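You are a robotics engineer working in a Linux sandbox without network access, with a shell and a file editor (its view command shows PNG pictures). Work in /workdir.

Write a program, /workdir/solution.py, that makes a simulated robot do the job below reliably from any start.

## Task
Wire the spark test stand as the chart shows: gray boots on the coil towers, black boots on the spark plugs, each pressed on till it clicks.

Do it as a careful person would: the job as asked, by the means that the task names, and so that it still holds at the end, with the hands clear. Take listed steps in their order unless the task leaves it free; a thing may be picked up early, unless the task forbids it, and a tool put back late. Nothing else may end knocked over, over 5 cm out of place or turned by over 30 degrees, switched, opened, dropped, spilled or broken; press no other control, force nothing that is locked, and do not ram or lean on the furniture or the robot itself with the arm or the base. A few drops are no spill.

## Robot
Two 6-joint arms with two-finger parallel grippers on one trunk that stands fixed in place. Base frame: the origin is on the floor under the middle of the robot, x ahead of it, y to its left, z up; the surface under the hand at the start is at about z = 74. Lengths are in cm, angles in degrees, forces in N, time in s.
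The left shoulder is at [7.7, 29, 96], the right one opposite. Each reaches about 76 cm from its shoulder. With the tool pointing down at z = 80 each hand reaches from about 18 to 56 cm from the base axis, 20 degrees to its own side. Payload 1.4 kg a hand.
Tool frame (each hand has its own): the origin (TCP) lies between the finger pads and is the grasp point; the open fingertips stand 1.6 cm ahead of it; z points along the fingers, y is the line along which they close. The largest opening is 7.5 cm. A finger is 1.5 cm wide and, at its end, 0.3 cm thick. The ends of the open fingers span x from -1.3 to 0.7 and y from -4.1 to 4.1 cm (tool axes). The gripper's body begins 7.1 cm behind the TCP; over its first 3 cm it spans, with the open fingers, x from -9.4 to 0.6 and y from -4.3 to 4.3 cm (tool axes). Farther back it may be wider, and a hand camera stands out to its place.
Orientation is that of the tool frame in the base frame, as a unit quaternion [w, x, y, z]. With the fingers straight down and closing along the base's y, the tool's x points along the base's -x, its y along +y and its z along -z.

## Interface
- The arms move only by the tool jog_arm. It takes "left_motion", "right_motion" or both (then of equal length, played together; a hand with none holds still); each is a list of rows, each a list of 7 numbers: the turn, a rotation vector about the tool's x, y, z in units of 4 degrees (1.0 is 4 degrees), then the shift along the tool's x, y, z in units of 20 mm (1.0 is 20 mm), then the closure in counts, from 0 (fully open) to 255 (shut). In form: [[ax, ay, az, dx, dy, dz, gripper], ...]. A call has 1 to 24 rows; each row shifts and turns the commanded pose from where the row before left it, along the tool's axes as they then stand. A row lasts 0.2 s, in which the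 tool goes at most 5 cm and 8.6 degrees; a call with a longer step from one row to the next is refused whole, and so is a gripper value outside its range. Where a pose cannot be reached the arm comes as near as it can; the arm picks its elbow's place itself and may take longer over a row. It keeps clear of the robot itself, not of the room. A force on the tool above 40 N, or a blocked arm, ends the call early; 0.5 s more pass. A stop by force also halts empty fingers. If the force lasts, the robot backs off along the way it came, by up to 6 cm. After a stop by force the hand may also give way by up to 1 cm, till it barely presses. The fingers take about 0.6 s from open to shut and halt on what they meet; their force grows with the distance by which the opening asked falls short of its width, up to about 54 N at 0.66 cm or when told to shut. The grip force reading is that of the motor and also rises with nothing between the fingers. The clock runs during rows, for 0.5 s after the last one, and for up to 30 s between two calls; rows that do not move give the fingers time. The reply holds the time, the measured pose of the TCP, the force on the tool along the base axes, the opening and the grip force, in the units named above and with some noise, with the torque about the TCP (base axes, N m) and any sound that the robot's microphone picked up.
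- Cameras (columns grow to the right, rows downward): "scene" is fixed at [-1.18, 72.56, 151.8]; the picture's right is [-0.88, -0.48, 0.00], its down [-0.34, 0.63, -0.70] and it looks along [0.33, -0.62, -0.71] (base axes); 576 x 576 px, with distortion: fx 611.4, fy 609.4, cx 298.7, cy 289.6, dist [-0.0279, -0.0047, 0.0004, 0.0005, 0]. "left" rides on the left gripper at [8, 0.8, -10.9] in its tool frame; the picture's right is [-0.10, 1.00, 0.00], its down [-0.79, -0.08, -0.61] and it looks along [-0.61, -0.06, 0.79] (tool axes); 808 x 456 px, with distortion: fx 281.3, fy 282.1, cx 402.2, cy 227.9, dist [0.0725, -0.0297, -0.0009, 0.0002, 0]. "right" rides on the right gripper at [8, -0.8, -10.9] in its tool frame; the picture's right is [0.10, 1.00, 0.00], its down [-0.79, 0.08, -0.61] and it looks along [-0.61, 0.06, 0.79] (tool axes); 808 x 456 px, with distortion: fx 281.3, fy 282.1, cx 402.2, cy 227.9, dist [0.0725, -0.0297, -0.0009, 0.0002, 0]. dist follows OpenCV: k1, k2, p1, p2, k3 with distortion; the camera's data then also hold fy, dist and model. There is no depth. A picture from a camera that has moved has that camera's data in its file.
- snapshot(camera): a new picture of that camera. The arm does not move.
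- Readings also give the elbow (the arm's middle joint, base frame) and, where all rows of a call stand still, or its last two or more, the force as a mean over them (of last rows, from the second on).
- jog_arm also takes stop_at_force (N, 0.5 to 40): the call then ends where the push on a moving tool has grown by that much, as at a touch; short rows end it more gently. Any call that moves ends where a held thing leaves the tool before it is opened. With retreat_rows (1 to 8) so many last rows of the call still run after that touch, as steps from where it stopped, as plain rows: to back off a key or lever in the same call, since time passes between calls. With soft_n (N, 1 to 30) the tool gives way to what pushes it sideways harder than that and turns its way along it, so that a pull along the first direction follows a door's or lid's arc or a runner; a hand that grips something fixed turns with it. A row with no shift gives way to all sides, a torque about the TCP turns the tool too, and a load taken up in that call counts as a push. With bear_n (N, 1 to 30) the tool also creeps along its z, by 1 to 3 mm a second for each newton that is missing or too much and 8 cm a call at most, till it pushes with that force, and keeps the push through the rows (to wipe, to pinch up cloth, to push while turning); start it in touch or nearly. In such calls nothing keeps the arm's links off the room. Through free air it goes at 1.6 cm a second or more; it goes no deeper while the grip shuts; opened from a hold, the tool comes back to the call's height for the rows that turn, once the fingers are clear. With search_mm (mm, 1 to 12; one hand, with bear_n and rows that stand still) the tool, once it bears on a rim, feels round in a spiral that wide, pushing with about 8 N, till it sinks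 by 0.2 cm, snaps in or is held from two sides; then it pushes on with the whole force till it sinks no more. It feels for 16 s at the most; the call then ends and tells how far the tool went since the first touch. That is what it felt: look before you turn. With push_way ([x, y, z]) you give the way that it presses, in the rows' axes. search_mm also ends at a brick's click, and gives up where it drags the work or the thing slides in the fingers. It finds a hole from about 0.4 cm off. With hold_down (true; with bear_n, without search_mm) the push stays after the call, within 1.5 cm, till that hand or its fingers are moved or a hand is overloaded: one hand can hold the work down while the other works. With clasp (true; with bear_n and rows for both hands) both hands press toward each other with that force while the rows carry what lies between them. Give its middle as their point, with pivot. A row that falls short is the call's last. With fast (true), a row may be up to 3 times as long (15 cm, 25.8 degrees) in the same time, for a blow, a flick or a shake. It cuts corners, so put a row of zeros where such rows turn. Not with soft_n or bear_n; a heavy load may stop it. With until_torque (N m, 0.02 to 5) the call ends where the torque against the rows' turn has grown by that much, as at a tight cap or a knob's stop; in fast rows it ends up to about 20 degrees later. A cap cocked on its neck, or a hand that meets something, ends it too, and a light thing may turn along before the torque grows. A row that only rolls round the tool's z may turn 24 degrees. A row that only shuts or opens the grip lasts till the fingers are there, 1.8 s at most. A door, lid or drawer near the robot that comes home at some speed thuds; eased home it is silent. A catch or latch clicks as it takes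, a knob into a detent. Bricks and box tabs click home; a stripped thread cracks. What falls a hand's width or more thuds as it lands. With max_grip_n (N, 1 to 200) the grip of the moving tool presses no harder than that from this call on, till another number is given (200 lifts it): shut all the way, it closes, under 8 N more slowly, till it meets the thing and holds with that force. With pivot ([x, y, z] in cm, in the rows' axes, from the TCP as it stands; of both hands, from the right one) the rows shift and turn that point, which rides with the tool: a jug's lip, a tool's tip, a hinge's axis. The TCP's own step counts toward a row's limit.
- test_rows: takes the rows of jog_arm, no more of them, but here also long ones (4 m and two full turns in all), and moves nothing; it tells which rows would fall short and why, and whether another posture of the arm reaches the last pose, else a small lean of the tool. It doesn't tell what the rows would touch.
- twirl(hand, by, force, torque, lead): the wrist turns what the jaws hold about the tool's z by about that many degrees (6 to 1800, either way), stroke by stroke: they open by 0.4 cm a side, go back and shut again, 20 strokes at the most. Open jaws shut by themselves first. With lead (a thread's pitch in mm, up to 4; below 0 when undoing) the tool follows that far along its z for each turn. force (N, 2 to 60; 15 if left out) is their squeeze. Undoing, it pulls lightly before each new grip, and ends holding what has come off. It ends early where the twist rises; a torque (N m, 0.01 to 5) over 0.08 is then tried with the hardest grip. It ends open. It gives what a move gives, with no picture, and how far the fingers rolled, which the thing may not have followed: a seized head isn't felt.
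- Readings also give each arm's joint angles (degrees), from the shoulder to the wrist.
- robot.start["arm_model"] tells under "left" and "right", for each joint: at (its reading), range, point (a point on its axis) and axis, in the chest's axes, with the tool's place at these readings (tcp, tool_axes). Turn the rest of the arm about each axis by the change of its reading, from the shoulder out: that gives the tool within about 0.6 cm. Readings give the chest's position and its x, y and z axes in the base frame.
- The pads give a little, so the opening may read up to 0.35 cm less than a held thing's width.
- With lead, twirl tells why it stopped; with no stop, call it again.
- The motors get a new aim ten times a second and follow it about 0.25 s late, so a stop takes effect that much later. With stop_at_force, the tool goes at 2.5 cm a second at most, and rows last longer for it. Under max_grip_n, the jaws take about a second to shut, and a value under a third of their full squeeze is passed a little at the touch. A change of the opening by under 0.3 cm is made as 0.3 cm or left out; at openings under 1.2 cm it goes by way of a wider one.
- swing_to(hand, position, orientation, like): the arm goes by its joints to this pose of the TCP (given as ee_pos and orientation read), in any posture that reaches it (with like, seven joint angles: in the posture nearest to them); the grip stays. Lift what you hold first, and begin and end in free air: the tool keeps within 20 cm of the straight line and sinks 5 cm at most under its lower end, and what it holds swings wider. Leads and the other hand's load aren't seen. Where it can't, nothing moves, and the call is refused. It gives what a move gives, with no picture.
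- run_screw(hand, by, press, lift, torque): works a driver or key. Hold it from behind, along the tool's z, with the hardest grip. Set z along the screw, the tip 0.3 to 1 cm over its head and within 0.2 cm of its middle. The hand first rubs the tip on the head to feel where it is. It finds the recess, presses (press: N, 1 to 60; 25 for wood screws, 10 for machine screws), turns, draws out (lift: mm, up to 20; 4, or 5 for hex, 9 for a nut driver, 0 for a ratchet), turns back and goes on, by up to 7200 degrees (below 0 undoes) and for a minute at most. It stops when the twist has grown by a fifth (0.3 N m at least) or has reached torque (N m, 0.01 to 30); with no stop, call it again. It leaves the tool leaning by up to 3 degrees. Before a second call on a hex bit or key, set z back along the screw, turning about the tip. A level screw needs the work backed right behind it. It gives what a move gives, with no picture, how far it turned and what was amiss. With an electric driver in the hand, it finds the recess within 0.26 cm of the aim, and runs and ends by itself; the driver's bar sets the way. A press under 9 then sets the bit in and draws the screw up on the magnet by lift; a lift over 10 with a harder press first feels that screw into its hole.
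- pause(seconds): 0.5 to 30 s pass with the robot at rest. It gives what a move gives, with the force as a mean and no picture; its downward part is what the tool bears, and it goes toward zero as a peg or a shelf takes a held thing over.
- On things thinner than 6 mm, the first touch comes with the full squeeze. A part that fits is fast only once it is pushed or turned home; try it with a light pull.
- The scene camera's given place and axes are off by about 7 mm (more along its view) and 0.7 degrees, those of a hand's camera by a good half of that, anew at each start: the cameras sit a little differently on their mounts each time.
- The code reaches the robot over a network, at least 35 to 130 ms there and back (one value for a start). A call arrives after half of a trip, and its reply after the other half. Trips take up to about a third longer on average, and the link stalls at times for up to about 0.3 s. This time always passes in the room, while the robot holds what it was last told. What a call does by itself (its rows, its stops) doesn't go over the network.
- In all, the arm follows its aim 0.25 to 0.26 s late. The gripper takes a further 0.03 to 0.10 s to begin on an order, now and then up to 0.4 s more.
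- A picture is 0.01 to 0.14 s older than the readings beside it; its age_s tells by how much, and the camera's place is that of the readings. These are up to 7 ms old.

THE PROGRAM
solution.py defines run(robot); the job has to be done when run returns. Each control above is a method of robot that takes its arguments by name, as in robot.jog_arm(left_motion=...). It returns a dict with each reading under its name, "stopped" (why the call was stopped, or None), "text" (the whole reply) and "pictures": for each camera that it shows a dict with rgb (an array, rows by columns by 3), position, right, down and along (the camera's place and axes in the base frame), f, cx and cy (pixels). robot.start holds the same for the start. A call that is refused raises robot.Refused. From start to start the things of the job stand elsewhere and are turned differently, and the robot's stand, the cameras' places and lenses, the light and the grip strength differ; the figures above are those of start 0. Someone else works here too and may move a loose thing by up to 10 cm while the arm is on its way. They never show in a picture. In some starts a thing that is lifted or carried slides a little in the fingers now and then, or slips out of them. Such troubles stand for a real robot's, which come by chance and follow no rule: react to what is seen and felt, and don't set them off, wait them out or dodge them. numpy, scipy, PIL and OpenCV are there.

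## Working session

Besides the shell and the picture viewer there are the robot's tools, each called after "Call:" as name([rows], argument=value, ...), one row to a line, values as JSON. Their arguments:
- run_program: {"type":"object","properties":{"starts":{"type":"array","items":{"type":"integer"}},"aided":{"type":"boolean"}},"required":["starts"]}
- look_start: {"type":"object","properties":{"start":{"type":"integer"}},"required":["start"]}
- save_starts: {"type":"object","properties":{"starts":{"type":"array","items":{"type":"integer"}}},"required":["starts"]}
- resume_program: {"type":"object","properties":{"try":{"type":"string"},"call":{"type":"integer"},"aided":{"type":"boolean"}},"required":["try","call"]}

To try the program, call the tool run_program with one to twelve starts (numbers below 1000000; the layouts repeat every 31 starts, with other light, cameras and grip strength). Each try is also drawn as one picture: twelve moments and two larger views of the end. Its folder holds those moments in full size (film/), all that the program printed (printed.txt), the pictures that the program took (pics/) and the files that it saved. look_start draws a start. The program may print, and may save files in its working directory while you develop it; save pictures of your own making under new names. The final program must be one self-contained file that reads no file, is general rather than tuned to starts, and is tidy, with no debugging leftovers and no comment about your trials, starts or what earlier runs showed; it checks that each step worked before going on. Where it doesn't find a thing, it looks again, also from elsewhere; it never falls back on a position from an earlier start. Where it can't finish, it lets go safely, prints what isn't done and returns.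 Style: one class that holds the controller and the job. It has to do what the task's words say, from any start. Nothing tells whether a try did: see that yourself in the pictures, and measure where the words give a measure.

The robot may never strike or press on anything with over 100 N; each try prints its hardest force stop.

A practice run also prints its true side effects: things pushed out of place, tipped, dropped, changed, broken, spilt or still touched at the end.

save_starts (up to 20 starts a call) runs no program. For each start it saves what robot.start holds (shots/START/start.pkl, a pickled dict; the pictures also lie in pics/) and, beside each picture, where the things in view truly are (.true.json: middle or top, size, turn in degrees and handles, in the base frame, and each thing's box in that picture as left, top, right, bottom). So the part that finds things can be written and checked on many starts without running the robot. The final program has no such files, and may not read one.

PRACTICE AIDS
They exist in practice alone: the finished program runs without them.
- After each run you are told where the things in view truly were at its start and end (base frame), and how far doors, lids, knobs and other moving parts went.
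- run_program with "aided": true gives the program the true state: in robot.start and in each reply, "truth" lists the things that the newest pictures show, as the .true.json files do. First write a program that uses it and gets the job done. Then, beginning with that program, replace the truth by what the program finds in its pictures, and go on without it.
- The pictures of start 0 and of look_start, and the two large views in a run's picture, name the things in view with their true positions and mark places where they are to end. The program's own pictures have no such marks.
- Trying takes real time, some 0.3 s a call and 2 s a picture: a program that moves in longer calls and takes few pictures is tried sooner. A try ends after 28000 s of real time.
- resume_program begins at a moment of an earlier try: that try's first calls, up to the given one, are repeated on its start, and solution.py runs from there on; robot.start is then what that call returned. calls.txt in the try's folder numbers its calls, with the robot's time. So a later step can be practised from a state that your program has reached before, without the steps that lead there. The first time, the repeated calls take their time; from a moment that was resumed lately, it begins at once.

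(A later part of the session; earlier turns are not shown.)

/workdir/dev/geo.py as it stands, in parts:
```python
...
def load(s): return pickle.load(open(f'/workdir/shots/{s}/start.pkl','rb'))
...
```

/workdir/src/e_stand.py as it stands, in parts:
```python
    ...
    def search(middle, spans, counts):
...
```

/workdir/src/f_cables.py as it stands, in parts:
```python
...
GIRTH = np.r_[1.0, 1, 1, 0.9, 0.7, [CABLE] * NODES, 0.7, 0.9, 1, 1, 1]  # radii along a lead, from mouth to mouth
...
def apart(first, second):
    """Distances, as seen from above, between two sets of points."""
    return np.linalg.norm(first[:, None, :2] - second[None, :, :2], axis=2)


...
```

View /workdir/dev/z.png

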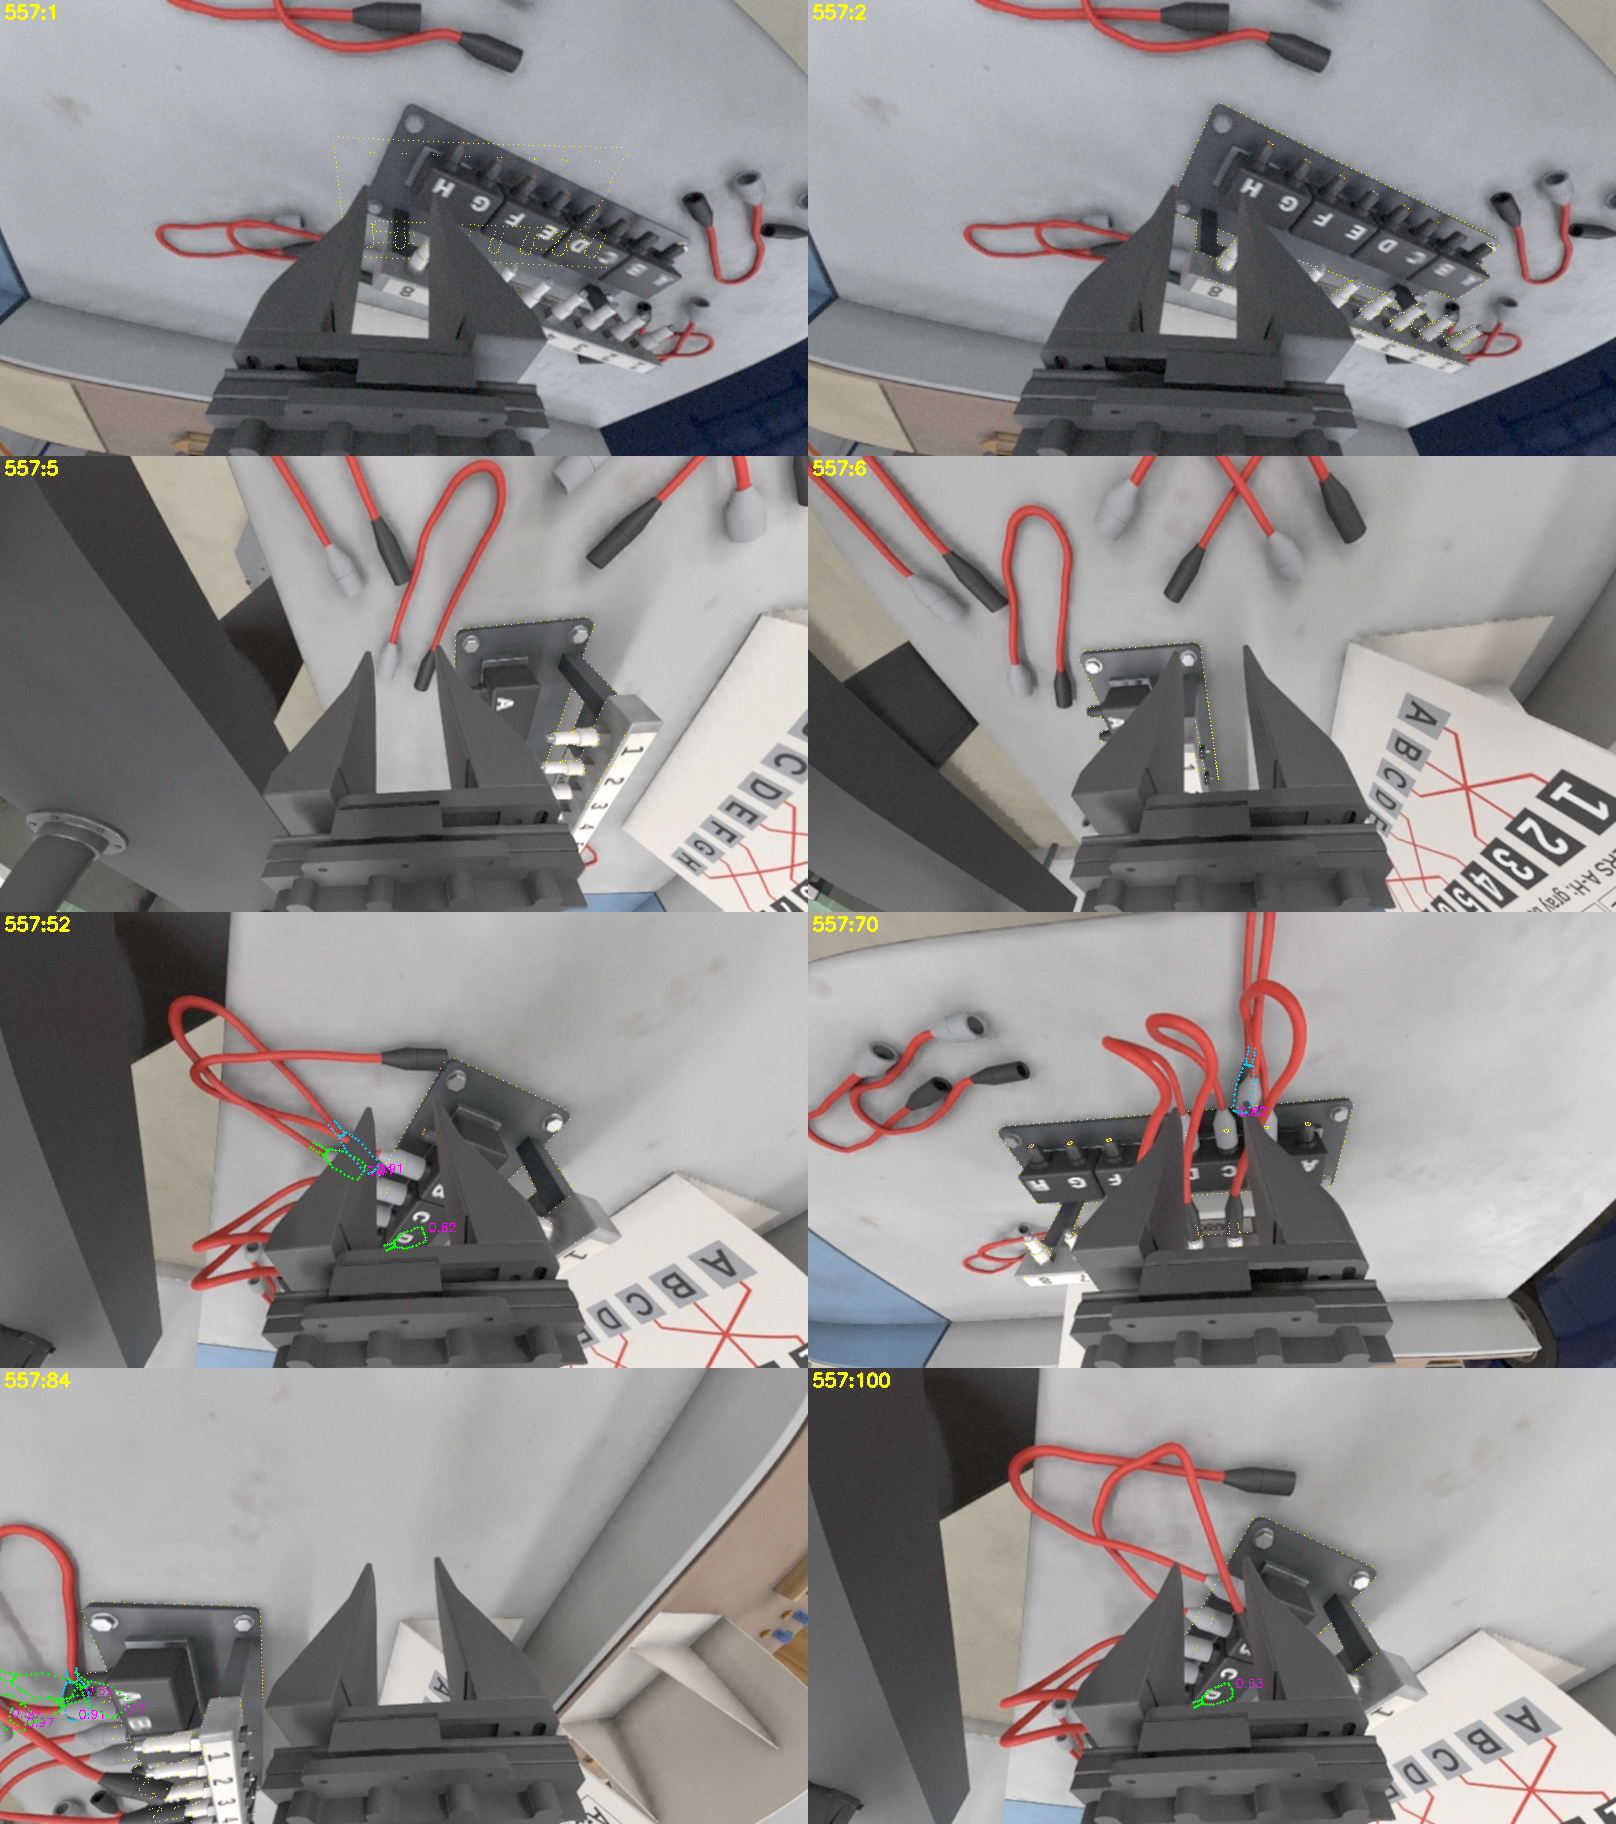

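```bash
cd /workdir; cat src/f_cables.py; sed -n 211,245p runs/037_start557/log.txt | cut -c1-220; cd dev; cat lp.py; python lp.py 037:557:8:1 037:557:26:1 037:557:44:1 037:557:44:2
```

```text
# ------------------------------------------------------------------ cables

STEP, NODES = 0.8, 41
LYING = np.interp(np.arange(NODES), [0, 12, 28, 40], [0.95, 0.35, 0.35, 0.95])  # heights along a lead that lies flat
GIRTH = np.r_[1.0, 1, 1, 0.9, 0.7, [CABLE] * NODES, 0.7, 0.9, 1, 1, 1]  # radii along a lead, from mouth to mouth


def triangulated(boot, views):
    """A boot from one view, placed along its line of sight by the others."""
    sight = np.r_[0, 0, 0, unit(boot.eye - along(boot, 0.0)) @ boot.pose[:3, :3]]
    found, merits = copy(boot), [boot.merit]
    found.covariance = boot.covariance + 0.8 * np.outer(sight, sight)
    for view in views:
        hidden = flagged(view.hidden, project(view, along(found, np.array([-1.5, 0, 2])))).any()
        if np.linalg.norm(view.pose[:3, 3] - boot.eye) > 4 and not hidden:
            again = fit_boot(view, loosened(found, 2, 0.15))
            merits.append(again.merit)
            if again.merit > 0.6:
                found = again
    found.merit = np.mean(sorted(merits)[-2:])
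    return found


def off_cable(view, points):
    """From 0 for points on the middle of a cable in the picture to 1 for points clear of all red; NaN if unseen."""
    if not hasattr(view, "inset"):
        inside, outside = (cv2.distanceTransform(np.uint8(mask), cv2.DIST_L2, 5) for mask in (view.red, ~view.red))
        view.inset = cv2.GaussianBlur(inside - outside, (0, 0), 0.8)
    pixels, depth = project(view, points), (points - view.pose[:3, 3]) @ view.pose[:3, 2]
    miss = np.clip((CABLE - sample(view.inset, pixels) * depth / view.focal[0]) / 0.6, 0, 1)
    return np.where(flagged(view.hidden, pixels), np.nan, miss ** 1.5)


def trace(views, boot, others):
    """Points along a boot's cable and their misfit, by a beam search for a gently bent way to another boot."""
    random = np.random.default_rng(0)
    ends = np.array([along(other, 0.0) for other in others if other.kind != boot.kind] + [99 * Z])
    paths = along(boot, 0.0) + random.normal(0, [0.1, 0.1, 0.25], (60, 1, 3))
    ways, costs = np.tile(-boot.pose[:3, 0], (60, 1)), np.zeros(60)
    for node in range(1, NODES):
        parent = np.repeat(np.arange(len(costs)), 5000 // len(costs))
        supple = 0.16 + 0.24 * np.exp(-((node - NODES / 2) / 5) ** 4)
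        swerve = random.normal(0, [1.3, 1.3, 0.8], (len(parent), 3)) * random.uniform(0.1, 1.3, (len(parent), 1))
        way = unit(ways[parent] + supple * swerve)
        points = paths[parent, -1] + STEP * way
        misses = np.array([off_cable(view, points) for view in views])
        short = np.linalg.norm(points[:, None] - ends, axis=2).min(axis=1) - (NODES - node) * STEP
        cost = (costs[parent] + 0.12 * ((way - ways[parent]) ** 2 @ [1, 1, 2.5]) / supple ** 2
                + 2 * (np.nansum(misses, axis=0) + 0.3) / (np.isfinite(misses).sum(axis=0) + 0.5)
                + 0.03 * np.abs(points[:, 2] - LYING[node]) + 0.1 * np.clip(short, 0, 3) ** 2)
        order = np.argsort(cost)[:2500]
        cells = np.rint(np.c_[points * 2, way * 2.5])[order] @ 601.0 ** np.arange(6)[::-1]
        keep = order[np.sort(np.unique(cells, return_index=True)[1])[:250]]
        paths, ways, costs = np.concatenate([paths[parent[keep]], points[keep, None]], axis=1), way[keep], cost[keep]
    return paths[0], costs[0]


def apart(first, second):
    """Distances, as seen from above, between two sets of points."""
    return np.linalg.norm(first[:, None, :2] - second[None, :, :2], axis=2)


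def traced_leads(views, boots):
    """The leads that these boots belong to: each with its boots by kind, and points from mouth to mouth."""
    found, leads = [(*trace(views, boot, boots), boot) for boot in boots], []
    for cable, misfit, boot in sorted(found, key=lambda entry: entry[1] - 15 * entry[2].merit):
        overlaps = [(apart(cable, lead.points).min(axis=1) < 0.7).mean() + 0.35 * (lead.boots.get(boot.kind) is boot)
                    for lead in leads]
        if misfit > 45 + 80 * max(boot.merit - 0.7, 0) or max(overlaps, default=0) > 0.6:
            continue
        misses = [np.linalg.norm(along(other, 0.0) - cable[-1]) + 9 * (other.kind == boot.kind) for other in boots]
        ends = [boots[np.argmin(misses)]] * int(min(misses) < 3)
        stations = STEP * np.arange(1, 6)
        beyond = along(ends[0], stations) if ends else cable[-1] + np.outer(stations, unit(cable[-1] - cable[-4]) * [1, 1, 0])
        points = np.vstack([along(boot, stations[::-1]), cable, beyond])
        glow = [np.where(off_cable(view, points) < 0.3,
                         np.log(sample(cv2.dilate(view.tint, np.ones((3, 3))), project(view, points)) + 9), np.nan)
                for view in views]
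        leads.append(SimpleNamespace(boots={end.kind: end for end in ends + [boot]}, points=points, glow=np.array(glow),
                                     on_top=False))
    return leads


def beneath(lead, other):
    """From 0 to 1: how clearly a lead passes under another somewhere. It is lower there, and in the other's shadow."""
    distance, lower = apart(lead.points, other.points), other.points[:, 2] - lead.points[:, 2:]
    darker, signs = other.glow[:, None] - lead.glow[:, :, None], [0.0]
    for i, j in np.argwhere((distance == minimum_filter(distance, 7)) & (distance < 0.75) & (abs(lower) < 3.5)):
        near = (distance < 1.7) & np.outer(*(abs(np.arange(len(GIRTH)) - node) < 3 for node in (i, j)))
        signs.append(lower[i, j] / 1.5 + 20 * np.nansum(darker[:, near]) / (np.isfinite(darker[:, near]).sum() + 5)
                     + 1.5 * (other.on_top - lead.on_top))
    return np.tanh(max(signs)) * (lead is not other)


def lie_of(lead):
    """A level frame between a lead's boots; its x points away from the bend."""
    middle = lead.points[[2, -3]].mean(axis=0)
    way = middle - lead.points[20:31].mean(axis=0)
    return boot_pose([*middle[:2], 1.0], np.arctan2(way[1], way[0]))


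def seen_from_gray(lead):
    """A lead's points in the frame of its gray boot, beginning with that one."""
    points = apply(inverse(levelled(lead.boots["gray"])), lead.points)
    return points if np.linalg.norm(points[5]) < np.linalg.norm(points[-6]) else points[::-1]


def wing_of(lead):
    """To which side of its gray boot's heading a lead bends: 1 to the left, -1 to the right."""
    ways = np.diff(seen_from_gray(lead)[13:-13], axis=0)
    return 1 if np.cross(ways[:-1], ways[1:])[:, 2].sum() < 0 else -1


def is_crossed(lead):
    """Whether a lead's two ends lie across each other."""
    return len(lead.boots) == 2 and wing_of(lead) * seen_from_gray(lead)[-4, 1] < 1.0
== op 4 B->B c168 t246 real 405
    travel c169 t251 l [-4.72 25.81 15.65] y-90 l0 p-0 err [-0.1  -0.09 -0.05] q [ 33.   2. 121.  51.  90. -52.]
    look 41 c170 l share 0.86 at [-4.76 25.46 15.56] y-90 l-0 p0 corr [ 0.05 -0.25 -0.04] [-0.35  0.17 -0.  ] gap 2.96 cpu 1.4
    travel c171 t255 l [15.28 25.81 15.65] y-90 l0 p-0 err [ 0.01 -0.16 -0.14] q [ 19.  42.  64.  67.  90. -66.]
    look 42 c172 l share 0.92 at [15.13 25.32 15.51] y-90 l-0 p0 corr [-0.16 -0.32 -0.01] [-0.26  0.14 -0.01] gap 2.96 cpu 1.9
    travel c173 t257 l [13.28 39.81 15.65] y-90 l0 p-0 err [-0.04 -0.2  -0.01] q [  1.  32.  82.  61.  90. -84.]
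    look 43 c174 l share -1.00 at [13.24 39.61 15.64] y-90 l-0 p-0 corr [0. 0. 0.] [0. 0. 0.] gap 2.96 cpu 1.5
    travel c175 t262 l [-4.72 39.81 15.65] y-90 l0 p-0 err [ 0.02 -0.15  0.04] q [  2.  -7. 129.  52.  90. -83.]
    look 44 c176 l share -1.00 at [-4.7  39.66 15.69] y-90 l-0 p-0 corr [0. 0. 0.] [0. 0. 0.] gap 2.96 cpu 1.5
    loose b[12.62 27.05  0.44] yaw-129 up-0 m1.04; g[21.29 27.71  0.72] yaw-54 up-3 m1.04; b[25.26 30.59  0.55] yaw-52 up-4 m1.04; g[ 8.39 32.37  0.87] yaw-137 up-1 m1.02
    plan g[21.29 27.71  0.72] yaw-54 up-3 m1.04 -> left cost 0.09 grip [1.84 0.   0.85] y-0 l0 p22 cpu 0.4
    plan g[ 8.39 32.37  0.87] yaw-137 up-1 m1.02 -> left cost 6.91 grip [1.68 0.22 0.9 ] y0 l-14 p13 cpu 0.3
    # LEAD look 44 g[21.29 27.71  0.72] yaw-54 up-3 m1.04 wing 1 crossed False ends 2 others 1
    plan g[21.29 27.71  0.72] yaw-54 up-3 m1.04 -> left cost 0.09 grip [1.84 0.   0.85] y-0 l0 p22 cpu 0.2
    plan g[21.29 27.71  0.72] yaw-54 up-3 m1.04 -> left cost 0.09 grip [1.84 0.   0.85] y-0 l0 p22 cpu 0.1
    travel c178 t271 l [21.33 27.66  6.57] y-54 l0 p19 err [ 0.04 -0.13  0.08] q [  9.  51.  68.  41.  76. -38.]
    look 45 c179 l share 0.81 at [21.23 27.28  6.69] y-54 l-0 p19 corr [-0.14 -0.25  0.03] [-0.26  0.5   0.36] gap 3.25 cpu 2.4
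    plan g[20.99 27.64  0.97] yaw-54 up-6 m1.04 -> left cost 0.09 grip [1.84 0.   0.85] y-0 l0 p22 cpu 0.1
    reach c181 [21.01 27.61  4.03] y-54 l0 p16 [-0.04 -0.16 -0.04] [ 0.1  -0.05 -0.03] F [-6.3, 0.5, 0.0]
    look 46 c182 l share 0.74 at [21.03 27.38  3.99] y-55 l-0 p17 corr [-0.08 -0.18 -0.01] [-0.14 -0.19 -0.05] gap 3.25 cpu 1.8
    reach c183 [20.77 27.78  1.93] y-54 l0 p16 [-0.02 -0.02 -0.01] F [6.4, -1.0, -0.9]
    look 47 c184 l share 0.88 at [20.72 27.77  2.22] y-54 l0 p16 corr [-0.04  0.01  0.3 ] [ 0.19 -0.68 -0.08] gap 3.25 cpu 1.5
    boot g[20.96 27.66  1.15] yaw-54 up-5 m1.04 
    squeeze gap 1.26 52.6
    follow c186 [21.01 27.39  5.82] y-55 l0 p16 F [-1.3, 0.2, -2.2] gap 1.26
    follow c187 [-6.2  26.22 25.08] y-57 l-0 p21 F [2.0, -1.0, 1.5] gap 1.26
    travel c187 t284 l [-6.18 26.28 25.05] y-57 l0 p21 err [-0.02 -0.07  0.03] q [ 22. -17. 115.  59.  77. -29.]
    follow c188 [-6.33 14.13 10.02] y-42 l-0 p21 F [1.7, -2.2, 0.6] gap 1.26
    follow c189 [-3.34  9.93  4.86] y-0 l0 p21 F [-1.5, -0.7, 0.8] gap 1.85
    travel c189 t290 l [-3.73 10.    4.81] y0 l0 p21 err [ 0.39 -0.07  0.05] q [ 50.  25. 119.  16. 106.  53.]
    look 48 c190 l share 0.96 at [-3.35  9.87  4.88] y-0 l0 p21 corr [-0.01 -0.05  0.02] [ 0.03 -0.04 -0.08] gap 1.85 cpu 1.6
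    held moved 0.10 grip [1.71 0.01 1.02] y-0 l0 p20 mouth [-0.84  9.86  3.89] 
    reach c191 [-3.79 10.01  4.78] y-0 l0 p20 [ 0.05 -0.09 -0.03] F [1.4, -0.9, -1.4]
    reach c192 [-3.09 10.01  4.78] y-0 l0 p20 [ 0.01 -0.07 -0.05] F [-2.6, 1.8, -1.4]
    look 49 c193 l share 0.97 at [-3.08  9.95  4.73] y0 l0 p21 corr [-0.    0.   -0.01] [0.06 0.07 0.05] gap 1.97 cpu 1.8
import sys,pickle; sys.path.insert(0,'/workdir/dev')
from vv import *
def leadpic(run,s,n,ks,sc=1.5,crop=(150,660,0,330)):
    L=pickle.load(open(f'/workdir/runs/{run:03d}_start{s}/leads{n:03d}.pkl','rb')); ims=[]
    for k in ks:
        v,d=loadv(run,s,L['shots'][k]); im=bgr(v,sc,.7)
        for l,c in zip([L['best']]+L['lying'],[(0,255,0),(255,255,0),(255,0,255),(0,255,255),(255,0,0)]):
            dots(im,project(v,l.points),sc,c,1)
        ims.append(im[int(crop[2]*sc):int(crop[3]*sc),int(crop[0]*sc):int(crop[1]*sc)])
    return ims
if __name__=='__main__':
    ims=[]
    for a in sys.argv[1:]:
        run,s,n,ks=a.split(':'); ims+=leadpic(int(run),int(s),int(n),[int(k) for k in ks])
    show(ims,2,1,['']*len(ims))
```

View /workdir/dev/z.png

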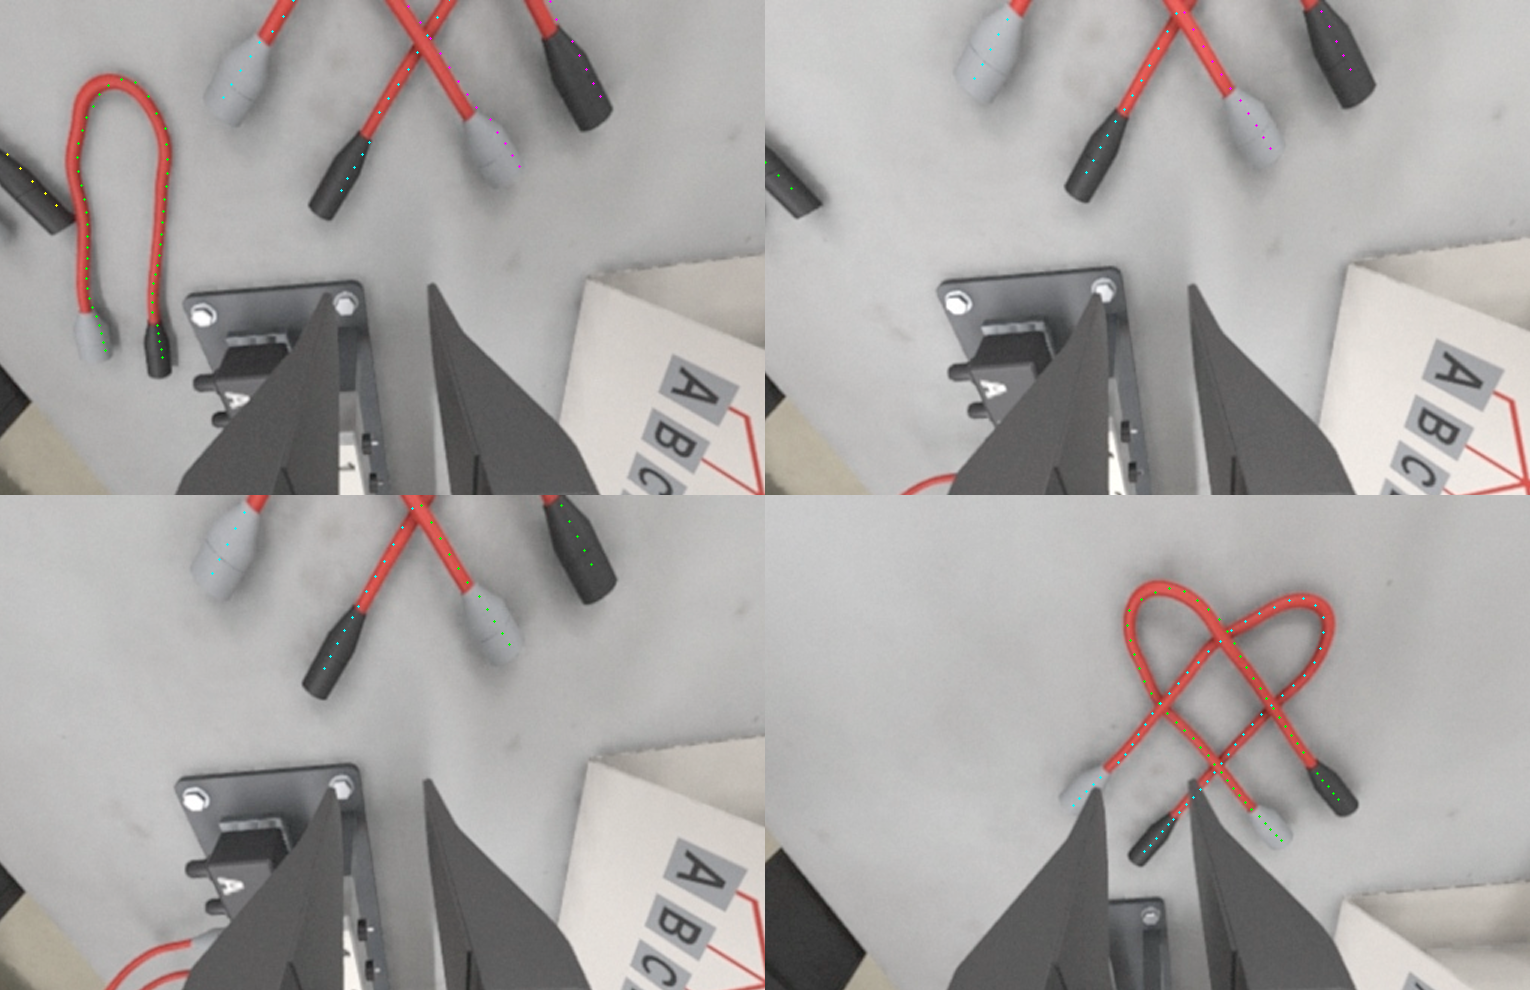

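```bash
cd /workdir/dev; cat off.py; cat vv.py | head -60; cat > t80.py <<'EOF'
exec(open('/workdir/dev/off.py').read())
import glob,re
def cross(lead, other):
    distance, lower = apart(lead.points, other.points), other.points[:, 2] - lead.points[:, 2:]
    darker, out = other.glow[:, None] - lead.glow[:, :, None], []
    for i, j in np.argwhere((distance == minimum_filter(distance, 7)) & (distance < 0.75) & (abs(lower) < 3.5)):
        near = (distance < 1.7) & np.outer(*(abs(np.arange(len(GIRTH)) - node) < 3 for node in (i, j)))
        out.append((i,j,round(lower[i, j] / 1.5,2), round(20 * np.nansum(darker[:, near]) / (np.isfinite(darker[:, near]).sum() + 5),2)))
    return out
for f in sorted(glob.glob('/workdir/runs/03[3-7]_*/leads*.pkl')):
    L=pickle.load(open(f,'rb')); m=re.search(r'runs/(\d+)_start(\d+)/leads(\d+)',f)
    b=L['best']
    if not hasattr(b,'glow'): continue
    cs=[cross(b,o) for o in L['lying']]
    cs=[c for c in cs if c]
    if cs: print(m.group(1),m.group(2),'L%d'%(int(m.group(2))%31),m.group(3),'top' if b.on_top else '', ' | '.join(' '.join(f'{a+b:+.2f}({a:+.1f},{b:+.1f})' for i,j,a,b in c) for c in cs))
EOF
python t80.py
```

```text
# offline harness: ideal arm
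import pickle,sys,os,time
os.makedirs('/tmp/mock',exist_ok=True); os.chdir('/tmp/mock'); open('log.txt','w')
exec(open('/workdir/solution.py').read())
def W(*a): print(*a)
class R:
    class Refused(Exception): pass
    def __init__(s):
        s.start=pickle.load(open('/workdir/shots/0/start.pkl','rb')); s.r=dict(s.start); s.n=0; s.truth=None
    def jog_arm(s,**k):
        for h in HANDS:
            if h+'_motion' in k:
                T=frame(Rotation.from_quat(np.roll(s.r[h+'_orientation'],-1)).as_matrix(),s.r[h+'_ee_pos'])
                for row in k[h+'_motion']:
                    assert np.linalg.norm(row[:3])*4<8.6 and np.linalg.norm(row[3:6])*2<5,row
                    T=T@nudge(np.array(row[:6])*np.repeat([np.radians(4),2],3))
                s.r=dict(s.r); s.r[h+'_orientation']=np.roll(Rotation.from_matrix(T[:3,:3]).as_quat(),1); s.r[h+'_ee_pos']=T[:3,3]; s.r[h+'_finger_gap']=max(7.5*(1-row[6]/255),1.8); s.r['stopped']=None; s.r['text']='t:'
        return s.r
def loadv(run,s,n):
    d=pickle.load(open(f'/workdir/runs/{int(run):03d}_start{s}/v{n:03d}.pkl','rb')); p=dict(d['pic']); p['rgb']=cv2.imdecode(p['rgb'],1)
    v=view_of(p); v.rgb=p['rgb']; v.pose=d['mount']; v.hidden=grown(hand_mask(v,d['gap']),1); v.pose=d['pose']; return v,d
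def state(run,s,n):
    "state at the leads file of look n"
    L=pickle.load(open(f'/workdir/runs/{run:03d}_start{s}/leads{n:03d}.pkl','rb')); V=[loadv(run,s,k) for k in L['shots']]; e=V[-1][1]
    d=Dev(R()); d.errors=e['errors']; d.hand=e['hand']; d.depths=e['depths']; d.loose=L['loose']; d.offset={h:joint_errors(d.errors,h).copy() for h in HANDS}
    for l in filter(None,[L['best']]+L['lying']): l.on_top=getattr(l,'on_top',False)
    d.chart=chart_balls(find_chart([v for v,_ in V])[0]); return d,[l for l in [L['best']]+L['lying'] if l]
# vv.py run start n,n,n [z|f] [cols]
from lib import *
def loadv(run,s,n):
    d=pickle.load(open(f'/workdir/runs/{int(run):03d}_start{s}/v{n:03d}.pkl','rb')); p=dict(d['pic']); p['rgb']=cv2.imdecode(p['rgb'],1)
    v=View(p); v.pose=d['mount']; v.hidden=grown(hand_mask(v,d['gap']),1); v.pose=d['pose']; return v,d
def ids(a): return [k for x in a.split(',') for k in (range(int(x.split('-')[0]),int(x.split('-')[-1])+1))]
if __name__=='__main__':
    mode=sys.argv[4] if len(sys.argv)>4 else 'z'; ims=[]; N=ids(sys.argv[3])
    for n in N:
        v,d=loadv(sys.argv[1],sys.argv[2],n); sc={'z':2.2,'f':1,'m':1.3,'s':.66}[mode]; im=bgr(v,sc,.7)
        if mode in 'fm':
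            try: dots(im,project(v,clear_edges(v,stand_model(),v.hidden|v.red)[0]),sc,(0,255,255),0)
            except Exception: pass
        for b in d['loose']: draw_boot(im,v,b,sc)
        for pose,b0,b in d['fits'][-1:]:
            v.pose=pose; draw_boot(im,v,b,sc,False)
        if d['held'] is not None:
            v.pose=d['mount']; h=d['held']; dots(im,np.vstack([rim_pixels(v,h,0,CABLE),rim_pixels(v,h,*PROFILE[h.kind][-1])]),sc,(0,255,0),1)
        if mode=='z': im=im[int(90*sc):int(270*sc),int(335*sc):int(470*sc)]
        if mode=='m': im=im[0:int(300*sc),int(230*sc):int(575*sc)]
        ims.append(im)
    show(ims,int(sys.argv[5]) if len(sys.argv)>5 else {'z':6,'f':2,'m':4,'s':3}[mode],1,N)Traceback (most recent call last):
  File "/workdir/dev/t80.py", line 16, in <module>
    if cs: print(m.group(1),m.group(2),'L%d'%(int(m.group(2))%31),m.group(3),'top' if b.on_top else '', ' | '.join(' '.join(f'{a+b:+.2f}({a:+.1f},{b:+.1f})' for i,j,a,b in c) for c in cs))
                                                                                      ^^^^^^^^
AttributeError: 'types.SimpleNamespace' object has no attribute 'on_top'
```

```bash
cd /workdir/dev; sed -i "s/'top' if b.on_top/'top' if getattr(b,'on_top',0)/; s/03\[3-7\]_/0[23][0-9]_/" t80.py; python t80.py | sort -k3,3V -s
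```

```text
031 310 L0 026  -0.72(-0.7,+0.0)
031 310 L0 156  -0.91(-0.2,-0.7) +0.39(-0.1,+0.4)
034 465 L0 026  +0.00(+0.0,+0.0) +0.00(+0.0,+0.0) +0.00(+0.0,+0.0) +0.00(+0.0,+0.0) +0.00(+0.0,+0.0)
034 465 L0 141  -2.94(-0.4,-2.6) -2.48(-0.2,-2.3)
025 32 L1 162  -1.87(-0.2,-1.6)
025 32 L1 167  -1.56(-0.4,-1.2) -0.59(-0.1,-0.5) -2.31(-0.7,-1.6)
034 466 L1 145  -1.94(-0.2,-1.7)
034 466 L1 150  -0.90(-0.2,-0.7)
035 497 L1 169  -2.35(-0.4,-1.9)
035 497 L1 175 top -0.52(+0.1,-0.6) -3.28(-0.2,-3.1) -2.12(-0.3,-1.8)
035 497 L1 182 top -1.47(+0.3,-1.8)
033 436 L2 008  -1.92(-0.6,-1.3)
033 436 L2 047  -1.64(-0.2,-1.4) | -0.69(-0.2,-0.5) +0.09(+0.1,+0.0)
033 436 L2 052  +0.53(+0.0,+0.5) +0.34(+0.0,+0.3) +0.00(+0.0,+0.0) +0.00(+0.0,+0.0) +0.00(+0.0,+0.0) | -1.61(-1.6,+0.0)
033 436 L2 057  -1.43(+0.3,-1.7) | -2.80(-0.4,-2.4) +0.39(-0.0,+0.4) +0.07(+0.1,+0.0)
033 436 L2 075  +0.00(+0.0,+0.0) +0.00(+0.0,+0.0) +0.00(+0.0,+0.0) +0.00(+0.0,+0.0) +0.00(+0.0,-0.0) +0.05(+0.0,+0.1) -0.35(-0.3,-0.0) +0.00(+0.0,+0.0) | -1.89(-0.2,-1.7)
037 529 L2 008  -1.86(+0.2,-2.1)
037 529 L2 145  -2.05(-0.1,-1.9) -1.01(-0.0,-1.0) -1.56(-0.1,-1.4) | +0.01(+0.2,-0.2) +0.14(+0.2,-0.1) +0.00(-0.1,+0.1)
037 529 L2 172  +0.25(+0.2,+0.0)
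027 34 L3 008  +0.13(+0.1,+0.0)
031 313 L3 008  -0.69(+0.5,-1.1) +1.03(+0.5,+0.5)
032 313 L3 008  -1.95(-0.2,-1.8)
033 437 L3 008  -1.57(+0.1,-1.7)
033 437 L3 205  -3.06(-0.8,-2.3)
037 530 L3 010  -2.37(-0.8,-1.6)
037 530 L3 067  -2.34(-0.3,-2.0)
028 35 L4 029  -0.33(-0.3,+0.0) -4.39(-1.3,-3.1)
033 438 L4 029  -0.07(-0.5,+0.4) -3.95(-1.1,-2.8)
033 438 L4 080  -1.44(-0.1,-1.3)
033 438 L4 174  -0.68(-0.7,+0.0) -3.92(-0.7,-3.2)
037 531 L4 127  -0.67(-0.3,-0.3) -3.72(-1.2,-2.6)
037 531 L4 170  -2.39(-0.4,-2.0)
020 5 L5 008  -1.90(-0.5,-1.4)
020 5 L5 144  -2.64(-1.5,-1.1)
031 315 L5 008  -1.69(-0.0,-1.7)
031 315 L5 145  -3.92(-2.0,-1.9)
034 470 L5 008  -1.72(-0.2,-1.5)
034 470 L5 147  -1.05(-1.6,+0.6)
031 317 L7 008  -1.74(+0.0,-1.8)
031 317 L7 069  -3.07(-0.3,-2.8)
031 317 L7 127  -1.79(+0.1,-1.9)
033 442 L8 026  -1.82(-0.1,-1.7)
034 473 L8 044  -2.62(-0.5,-2.2)
031 319 L9 150  -1.16(-0.1,-1.1) | -2.67(-1.2,-1.5)
035 505 L9 179  -2.37(-0.5,-1.9)
029 41 L10 163  -1.59(-0.1,-1.5) -2.02(-0.4,-1.6) -0.89(-0.3,-0.6) -1.46(-0.0,-1.4) +0.00(+0.0,+0.0) +0.00(+0.0,+0.0) +0.00(+0.0,+0.0) +0.00(+0.0,+0.0) +0.00(+0.0,+0.0)
034 475 L10 146  +1.70(+0.3,+1.4) -4.38(-0.5,-3.9) -3.07(+0.0,-3.1)
034 475 L10 151  +0.61(+0.6,+0.0) | -0.41(-0.4,+0.0)
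035 506 L10 148  -0.24(-0.1,-0.1) +1.12(-0.3,+1.4) -3.90(-0.5,-3.5) -2.93(-0.3,-2.6)
026 43 L12 107  +0.00(+0.0,+0.0) +0.00(+0.0,+0.0) +0.00(+0.0,+0.0) +0.00(+0.0,+0.0) +0.00(+0.0,+0.0) -2.32(-1.0,-1.3) -0.26(-0.4,+0.1)
026 43 L12 119  +0.00(+0.0,+0.0) +0.00(+0.0,+0.0) +0.00(+0.0,+0.0) +1.72(+0.0,+1.7) +1.65(+0.0,+1.6) -0.73(-0.2,-0.6) +0.72(+0.2,+0.5) -1.20(-1.2,+0.0) +0.79(+0.3,+0.5) +0.11(+0.0,+0.1) +0.00(+0.0,+0.0) +0.00(+0.0,+0.0) +0.00(+0.0,+0.0) +0.00(+0.0,+0.0)
026 43 L12 124  +0.00(+0.0,+0.0) +0.00(+0.0,+0.0) +0.00(+0.0,+0.0) +0.00(+0.0,+0.0) +0.26(+0.0,+0.3) -0.81(-0.8,+0.0) -0.49(-0.2,-0.3) -0.24(+0.0,-0.2) -0.54(+0.0,-0.5) +0.00(+0.0,+0.0) +0.00(+0.0,+0.0) +0.00(+0.0,+0.0)
026 43 L12 129  +0.15(+0.1,+0.1) +0.12(+0.1,+0.0) -0.01(+0.0,-0.0) +0.02(+0.0,+0.0) +0.00(+0.0,+0.0) +0.00(+0.0,+0.0) +0.00(+0.0,+0.0)
029 105 L12 155  -0.71(-0.1,-0.6) -0.19(-0.1,-0.1) -0.13(+0.1,-0.2)
029 105 L12 247  +0.74(+0.1,+0.7) -0.19(-0.2,+0.1)
029 44 L13 026  -1.41(-0.6,-0.8)
029 44 L13 056  -2.70(-0.8,-1.9) -0.99(-1.0,+0.0) | -4.57(-0.8,-3.8) | +0.00(+0.0,+0.0) +0.00(+0.0,+0.0) +0.00(+0.0,+0.0) +0.53(+0.0,+0.5) -0.08(+0.0,-0.1) +0.07(+0.1,+0.0) -0.47(-0.1,-0.3) +0.14(+0.0,+0.1) -0.08(+0.0,-0.1) +0.00(+0.0,+0.0) +0.00(+0.0,+0.0) +0.00(+0.0,+0.0)
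035 509 L13 052  -1.80(-0.3,-1.5)
029 45 L14 008  -2.28(-0.3,-2.0)
029 45 L14 142  -3.13(-1.1,-2.0) -2.79(-1.0,-1.8)
029 45 L14 147  -1.19(-1.2,+0.0)
035 510 L14 008  -1.17(-0.2,-1.0)
035 510 L14 144  -3.80(-0.9,-2.9) -4.19(-1.3,-2.9)
029 46 L15 026  -2.24(-0.1,-2.1) -0.58(-0.6,+0.0)
029 46 L15 031  -2.49(-0.8,-1.7)
033 449 L15 027  -0.78(-0.8,+0.0) -2.93(-0.5,-2.5)
037 542 L15 125  -1.93(-0.3,-1.6)
027 47 L16 027  -1.10(-0.8,-0.3)
027 47 L16 045  -2.92(-0.3,-2.6) -2.18(-0.6,-1.6)
031 326 L16 060  -3.33(-0.8,-2.6) -2.11(-0.6,-1.6)
031 326 L16 157  +0.70(+0.3,+0.4) -0.22(-0.2,-0.0) -2.29(+0.0,-2.3) -2.23(+0.0,-2.2) +0.00(+0.0,+0.0) +0.00(+0.0,+0.0) +0.00(+0.0,+0.0) | -0.51(-0.1,-0.4)
031 326 L16 182  -0.90(-0.2,-0.7) +1.15(+0.2,+0.9) -0.02(+0.0,-0.0) +0.00(+0.0,+0.0) +0.00(+0.0,+0.0) +0.00(+0.0,+0.0) +0.00(+0.0,+0.0)
033 451 L17 027  -2.47(-0.4,-2.1)
033 451 L17 067  -3.09(-0.9,-2.2) -0.94(-0.5,-0.4)
031 328 L18 045  -3.20(-0.7,-2.5) -2.80(-0.5,-2.3) | -1.56(-0.7,-0.9) -3.02(-0.6,-2.4)
031 328 L18 052  -3.89(-0.7,-3.2) -4.48(-0.6,-3.9)
031 328 L18 059  -0.81(-0.8,+0.0)
031 328 L18 066  -4.00(-0.8,-3.2) -3.64(-0.2,-3.4)
031 328 L18 071  -3.59(-0.7,-2.9)
031 328 L18 078  -0.83(-0.8,+0.0)
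031 328 L18 083  +0.00(+0.0,+0.0) +0.00(+0.0,+0.0) +0.00(+0.0,+0.0) +0.57(+0.0,+0.6) +0.60(+0.0,+0.6) -0.24(-0.1,-0.1) -2.40(-0.6,-1.8) -5.38(-0.6,-4.8)
031 328 L18 101  -3.94(-0.6,-3.3) -3.31(-0.8,-2.5) | +0.00(+0.0,+0.0) +0.00(+0.0,+0.0) +0.00(+0.0,+0.0) +0.85(+0.0,+0.8) +0.33(+0.0,+0.3) -0.13(+0.2,-0.4) -1.94(-0.5,-1.4) -1.82(-0.9,-0.9) -0.23(+0.0,-0.2) -0.31(+0.0,-0.3) +0.00(+0.0,+0.0) +0.00(+0.0,+0.0) +0.00(+0.0,+0.0)
031 328 L18 184  -1.02(-0.6,-0.4) -4.71(-1.1,-3.6) -4.11(-1.4,-2.7) -3.95(-0.6,-3.3)
033 453 L19 062  -1.47(-0.3,-1.2)
034 484 L19 064  -2.74(-0.7,-2.0)
035 516 L20 262  +1.03(-0.1,+1.1) -4.62(-1.6,-3.0)
029 83 L21 121  +1.60(+0.1,+1.4) -1.73(-0.1,-1.6)
029 83 L21 128  +0.83(-0.2,+1.1) -1.64(-0.3,-1.4)
029 83 L21 153  +0.40(+0.1,+0.3) +0.80(+0.3,+0.5) +0.03(+0.0,+0.0) +0.00(+0.0,+0.0) +0.00(+0.0,+0.0) +0.00(+0.0,+0.0) +0.00(+0.0,+0.0)
032 83 L21 013  -0.22(-0.1,-0.1) -0.60(-0.2,-0.4) -4.35(-0.7,-3.6) -3.85(-1.0,-2.9) +0.00(+0.0,+0.0) +0.00(+0.0,+0.0) +0.00(+0.0,+0.0) +0.00(+0.0,+0.0) +0.00(+0.0,+0.0)
034 486 L21 120  +0.14(-0.1,+0.2) -3.05(-0.2,-2.8)
025 53 L22 008  -1.12(-0.9,-0.2)
026 84 L22 008  -3.06(-1.1,-2.0) -1.04(-1.0,+0.0)
027 115 L22 008  -2.99(-1.1,-1.9)
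028 146 L22 008  -0.31(-0.5,+0.2)
029 177 L22 008  -2.19(-1.0,-1.2)
029 177 L22 026  -3.28(-0.9,-2.4)
033 456 L22 008  -0.51(-0.5,+0.0)
033 456 L22 045  -2.58(-0.2,-2.4)
034 487 L22 008  -1.59(-0.6,-1.0)
034 487 L22 045  -1.44(+0.1,-1.5)
034 487 L22 050  -1.06(-1.1,+0.0)
035 518 L22 009  -2.23(-0.7,-1.5)
035 518 L22 046  -2.07(-0.2,-1.9)
037 549 L22 009  -1.80(-0.6,-1.2)
037 549 L22 125  -2.56(-0.4,-2.1)
037 549 L22 131 top -0.77(-0.8,+0.0)
033 457 L23 008  -2.25(-0.1,-2.1)
033 457 L23 027  -2.01(-0.3,-1.7) -2.74(-0.6,-2.1) -3.69(-0.7,-3.0)
033 457 L23 146  -4.35(-0.6,-3.8)
020 24 L24 008  -1.29(-0.2,-1.1) -4.00(-1.9,-2.1) -3.70(-1.8,-1.9) -2.80(-0.8,-1.9)
020 24 L24 145  +0.00(+0.0,+0.0) +0.00(+0.0,+0.0) +0.00(+0.0,+0.0) +0.00(+0.0,+0.0) +0.13(+0.0,+0.1) -1.92(-0.5,-1.4) +0.16(+0.4,-0.2) -0.69(-0.2,-0.5)
020 24 L24 170  +2.04(+0.5,+1.6)
035 520 L24 009  -2.70(-0.4,-2.3) -3.20(-1.5,-1.7) -3.33(-1.7,-1.6) -2.91(-1.4,-1.5)
025 56 L25 008  -2.09(-0.4,-1.7)
026 87 L25 008  -1.92(-0.3,-1.6) -1.03(-0.2,-0.8)
027 118 L25 008  -2.59(-0.3,-2.3) -0.47(-0.6,+0.1)
033 459 L25 008  +0.05(-0.0,+0.1) -2.45(-0.1,-2.3)
035 521 L25 009  -2.44(-0.3,-2.1) -0.26(-0.2,-0.1)
037 552 L25 010  -2.67(-0.2,-2.4) -0.08(+0.1,-0.1)
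037 552 L25 062 top -0.20(-0.1,-0.1)
034 491 L26 138  -4.20(-0.4,-3.8)
031 337 L27 077  -3.64(-0.8,-2.8) -1.95(-0.5,-1.5) +2.31(+0.2,+2.1) -2.89(-0.2,-2.7)
033 461 L27 062  -5.64(-1.3,-4.3) -2.03(-0.6,-1.4) +2.74(+0.5,+2.3) -1.66(-0.3,-1.4)
033 461 L27 092  +0.00(+0.0,+0.0) +0.00(+0.0,+0.0) +0.00(+0.0,+0.0) +0.00(+0.0,+0.0) -0.55(+0.0,-0.6) +1.95(+0.2,+1.7) -0.62(-0.2,-0.4) +1.17(+0.1,+1.1) -1.92(-0.8,-1.1) +0.00(+0.0,+0.0) -2.78(-1.8,-1.0) +0.00(+0.0,+0.0) +0.00(+0.0,+0.0) +0.00(+0.0,+0.0) +0.00(+0.0,+0.0)
033 461 L27 097  +1.79(+0.1,+1.6) +6.15(+1.1,+5.1) +0.28(-1.2,+1.5)
037 554 L27 144  +2.27(+0.5,+1.7) -1.95(+0.1,-2.1) +3.30(+0.5,+2.8) +5.38(+0.9,+4.5)
037 554 L27 150 top -2.47(-0.7,-1.8) -1.69(-0.3,-1.4)
028 59 L28 008  -1.17(-0.2,-1.0)
028 59 L28 034  +0.14(-0.1,+0.2) +0.57(+0.0,+0.5) +0.84(+0.3,+0.5) -2.09(-0.4,-1.7) +0.00(+0.0,+0.0) +0.00(+0.0,+0.0) +0.00(+0.0,+0.0) +0.00(+0.0,+0.0) +0.00(+0.0,+0.0)
029 90 L28 034  -2.33(-0.4,-1.9)
029 90 L28 135  -3.11(-0.7,-2.4) | -1.05(-0.4,-0.7)
029 90 L28 163  +1.51(+0.7,+0.9) -0.36(-0.0,-0.4) +0.78(+0.2,+0.6) -0.47(+0.0,-0.5) -0.60(+0.0,-0.6) +0.00(+0.0,+0.0) +0.00(+0.0,+0.0) +0.00(+0.0,+0.0)
029 90 L28 190  -0.32(+0.0,-0.3) -0.25(+0.0,-0.2) +0.00(+0.0,+0.0) +0.00(+0.0,+0.0) +0.00(+0.0,+0.0)
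034 493 L28 008  -0.18(+0.3,-0.5)
034 493 L28 188  -3.85(-0.7,-3.1)
035 524 L28 008  -0.13(-0.1,+0.0)
035 524 L28 058  -1.77(-0.1,-1.7)
035 524 L28 194  -1.76(-0.2,-1.6)
037 555 L28 034  -1.05(+0.0,-1.1)
037 555 L28 055  -3.10(-0.5,-2.6)
037 555 L28 130  -0.53(-0.6,+0.1)
034 494 L29 044  -3.46(-0.4,-3.1)
034 494 L29 052  -5.82(-1.1,-4.8) -3.24(-0.5,-2.8)
031 340 L30 026  -1.68(-0.0,-1.7) +1.54(+0.4,+1.2)
031 340 L30 045  -1.03(-0.3,-0.7) -6.03(-1.6,-4.4)
031 340 L30 146  -2.59(-0.3,-2.3) +0.74(-0.3,+1.1) -3.52(-0.6,-3.0) -3.57(-0.3,-3.3)
032 340 L30 017  -1.13(-0.1,-1.0)
033 464 L30 026  -2.23(-0.2,-2.0)
033 464 L30 044  -5.29(-1.5,-3.8) -1.18(-0.3,-0.8)
033 464 L30 138  -2.65(+0.0,-2.7) +1.60(+0.0,+1.6) -3.12(-0.7,-2.5) -4.32(-0.4,-3.9)
037 557 L30 044  -2.61(-0.2,-2.4) +0.22(+0.2,+0.0) -0.77(+0.2,-1.0) -2.46(+0.0,-2.5)
037 557 L30 084 top +0.00(+0.0,+0.0) +0.00(+0.0,+0.0) +0.00(+0.0,+0.0) -0.17(+0.0,-0.2) -0.75(+0.0,-0.8) +0.38(+0.0,+0.4) +0.10(+0.0,+0.1) +0.00(+0.0,+0.0) +0.00(+0.0,+0.0) +0.00(+0.0,+0.0)
037 557 L30 120  -1.69(-0.3,-1.4)
037 557 L30 125  -4.17(-0.4,-3.7) -5.54(-1.6,-4.0)
037 557 L30 143  +0.39(+0.2,+0.2) -0.36(-0.2,-0.2)
```

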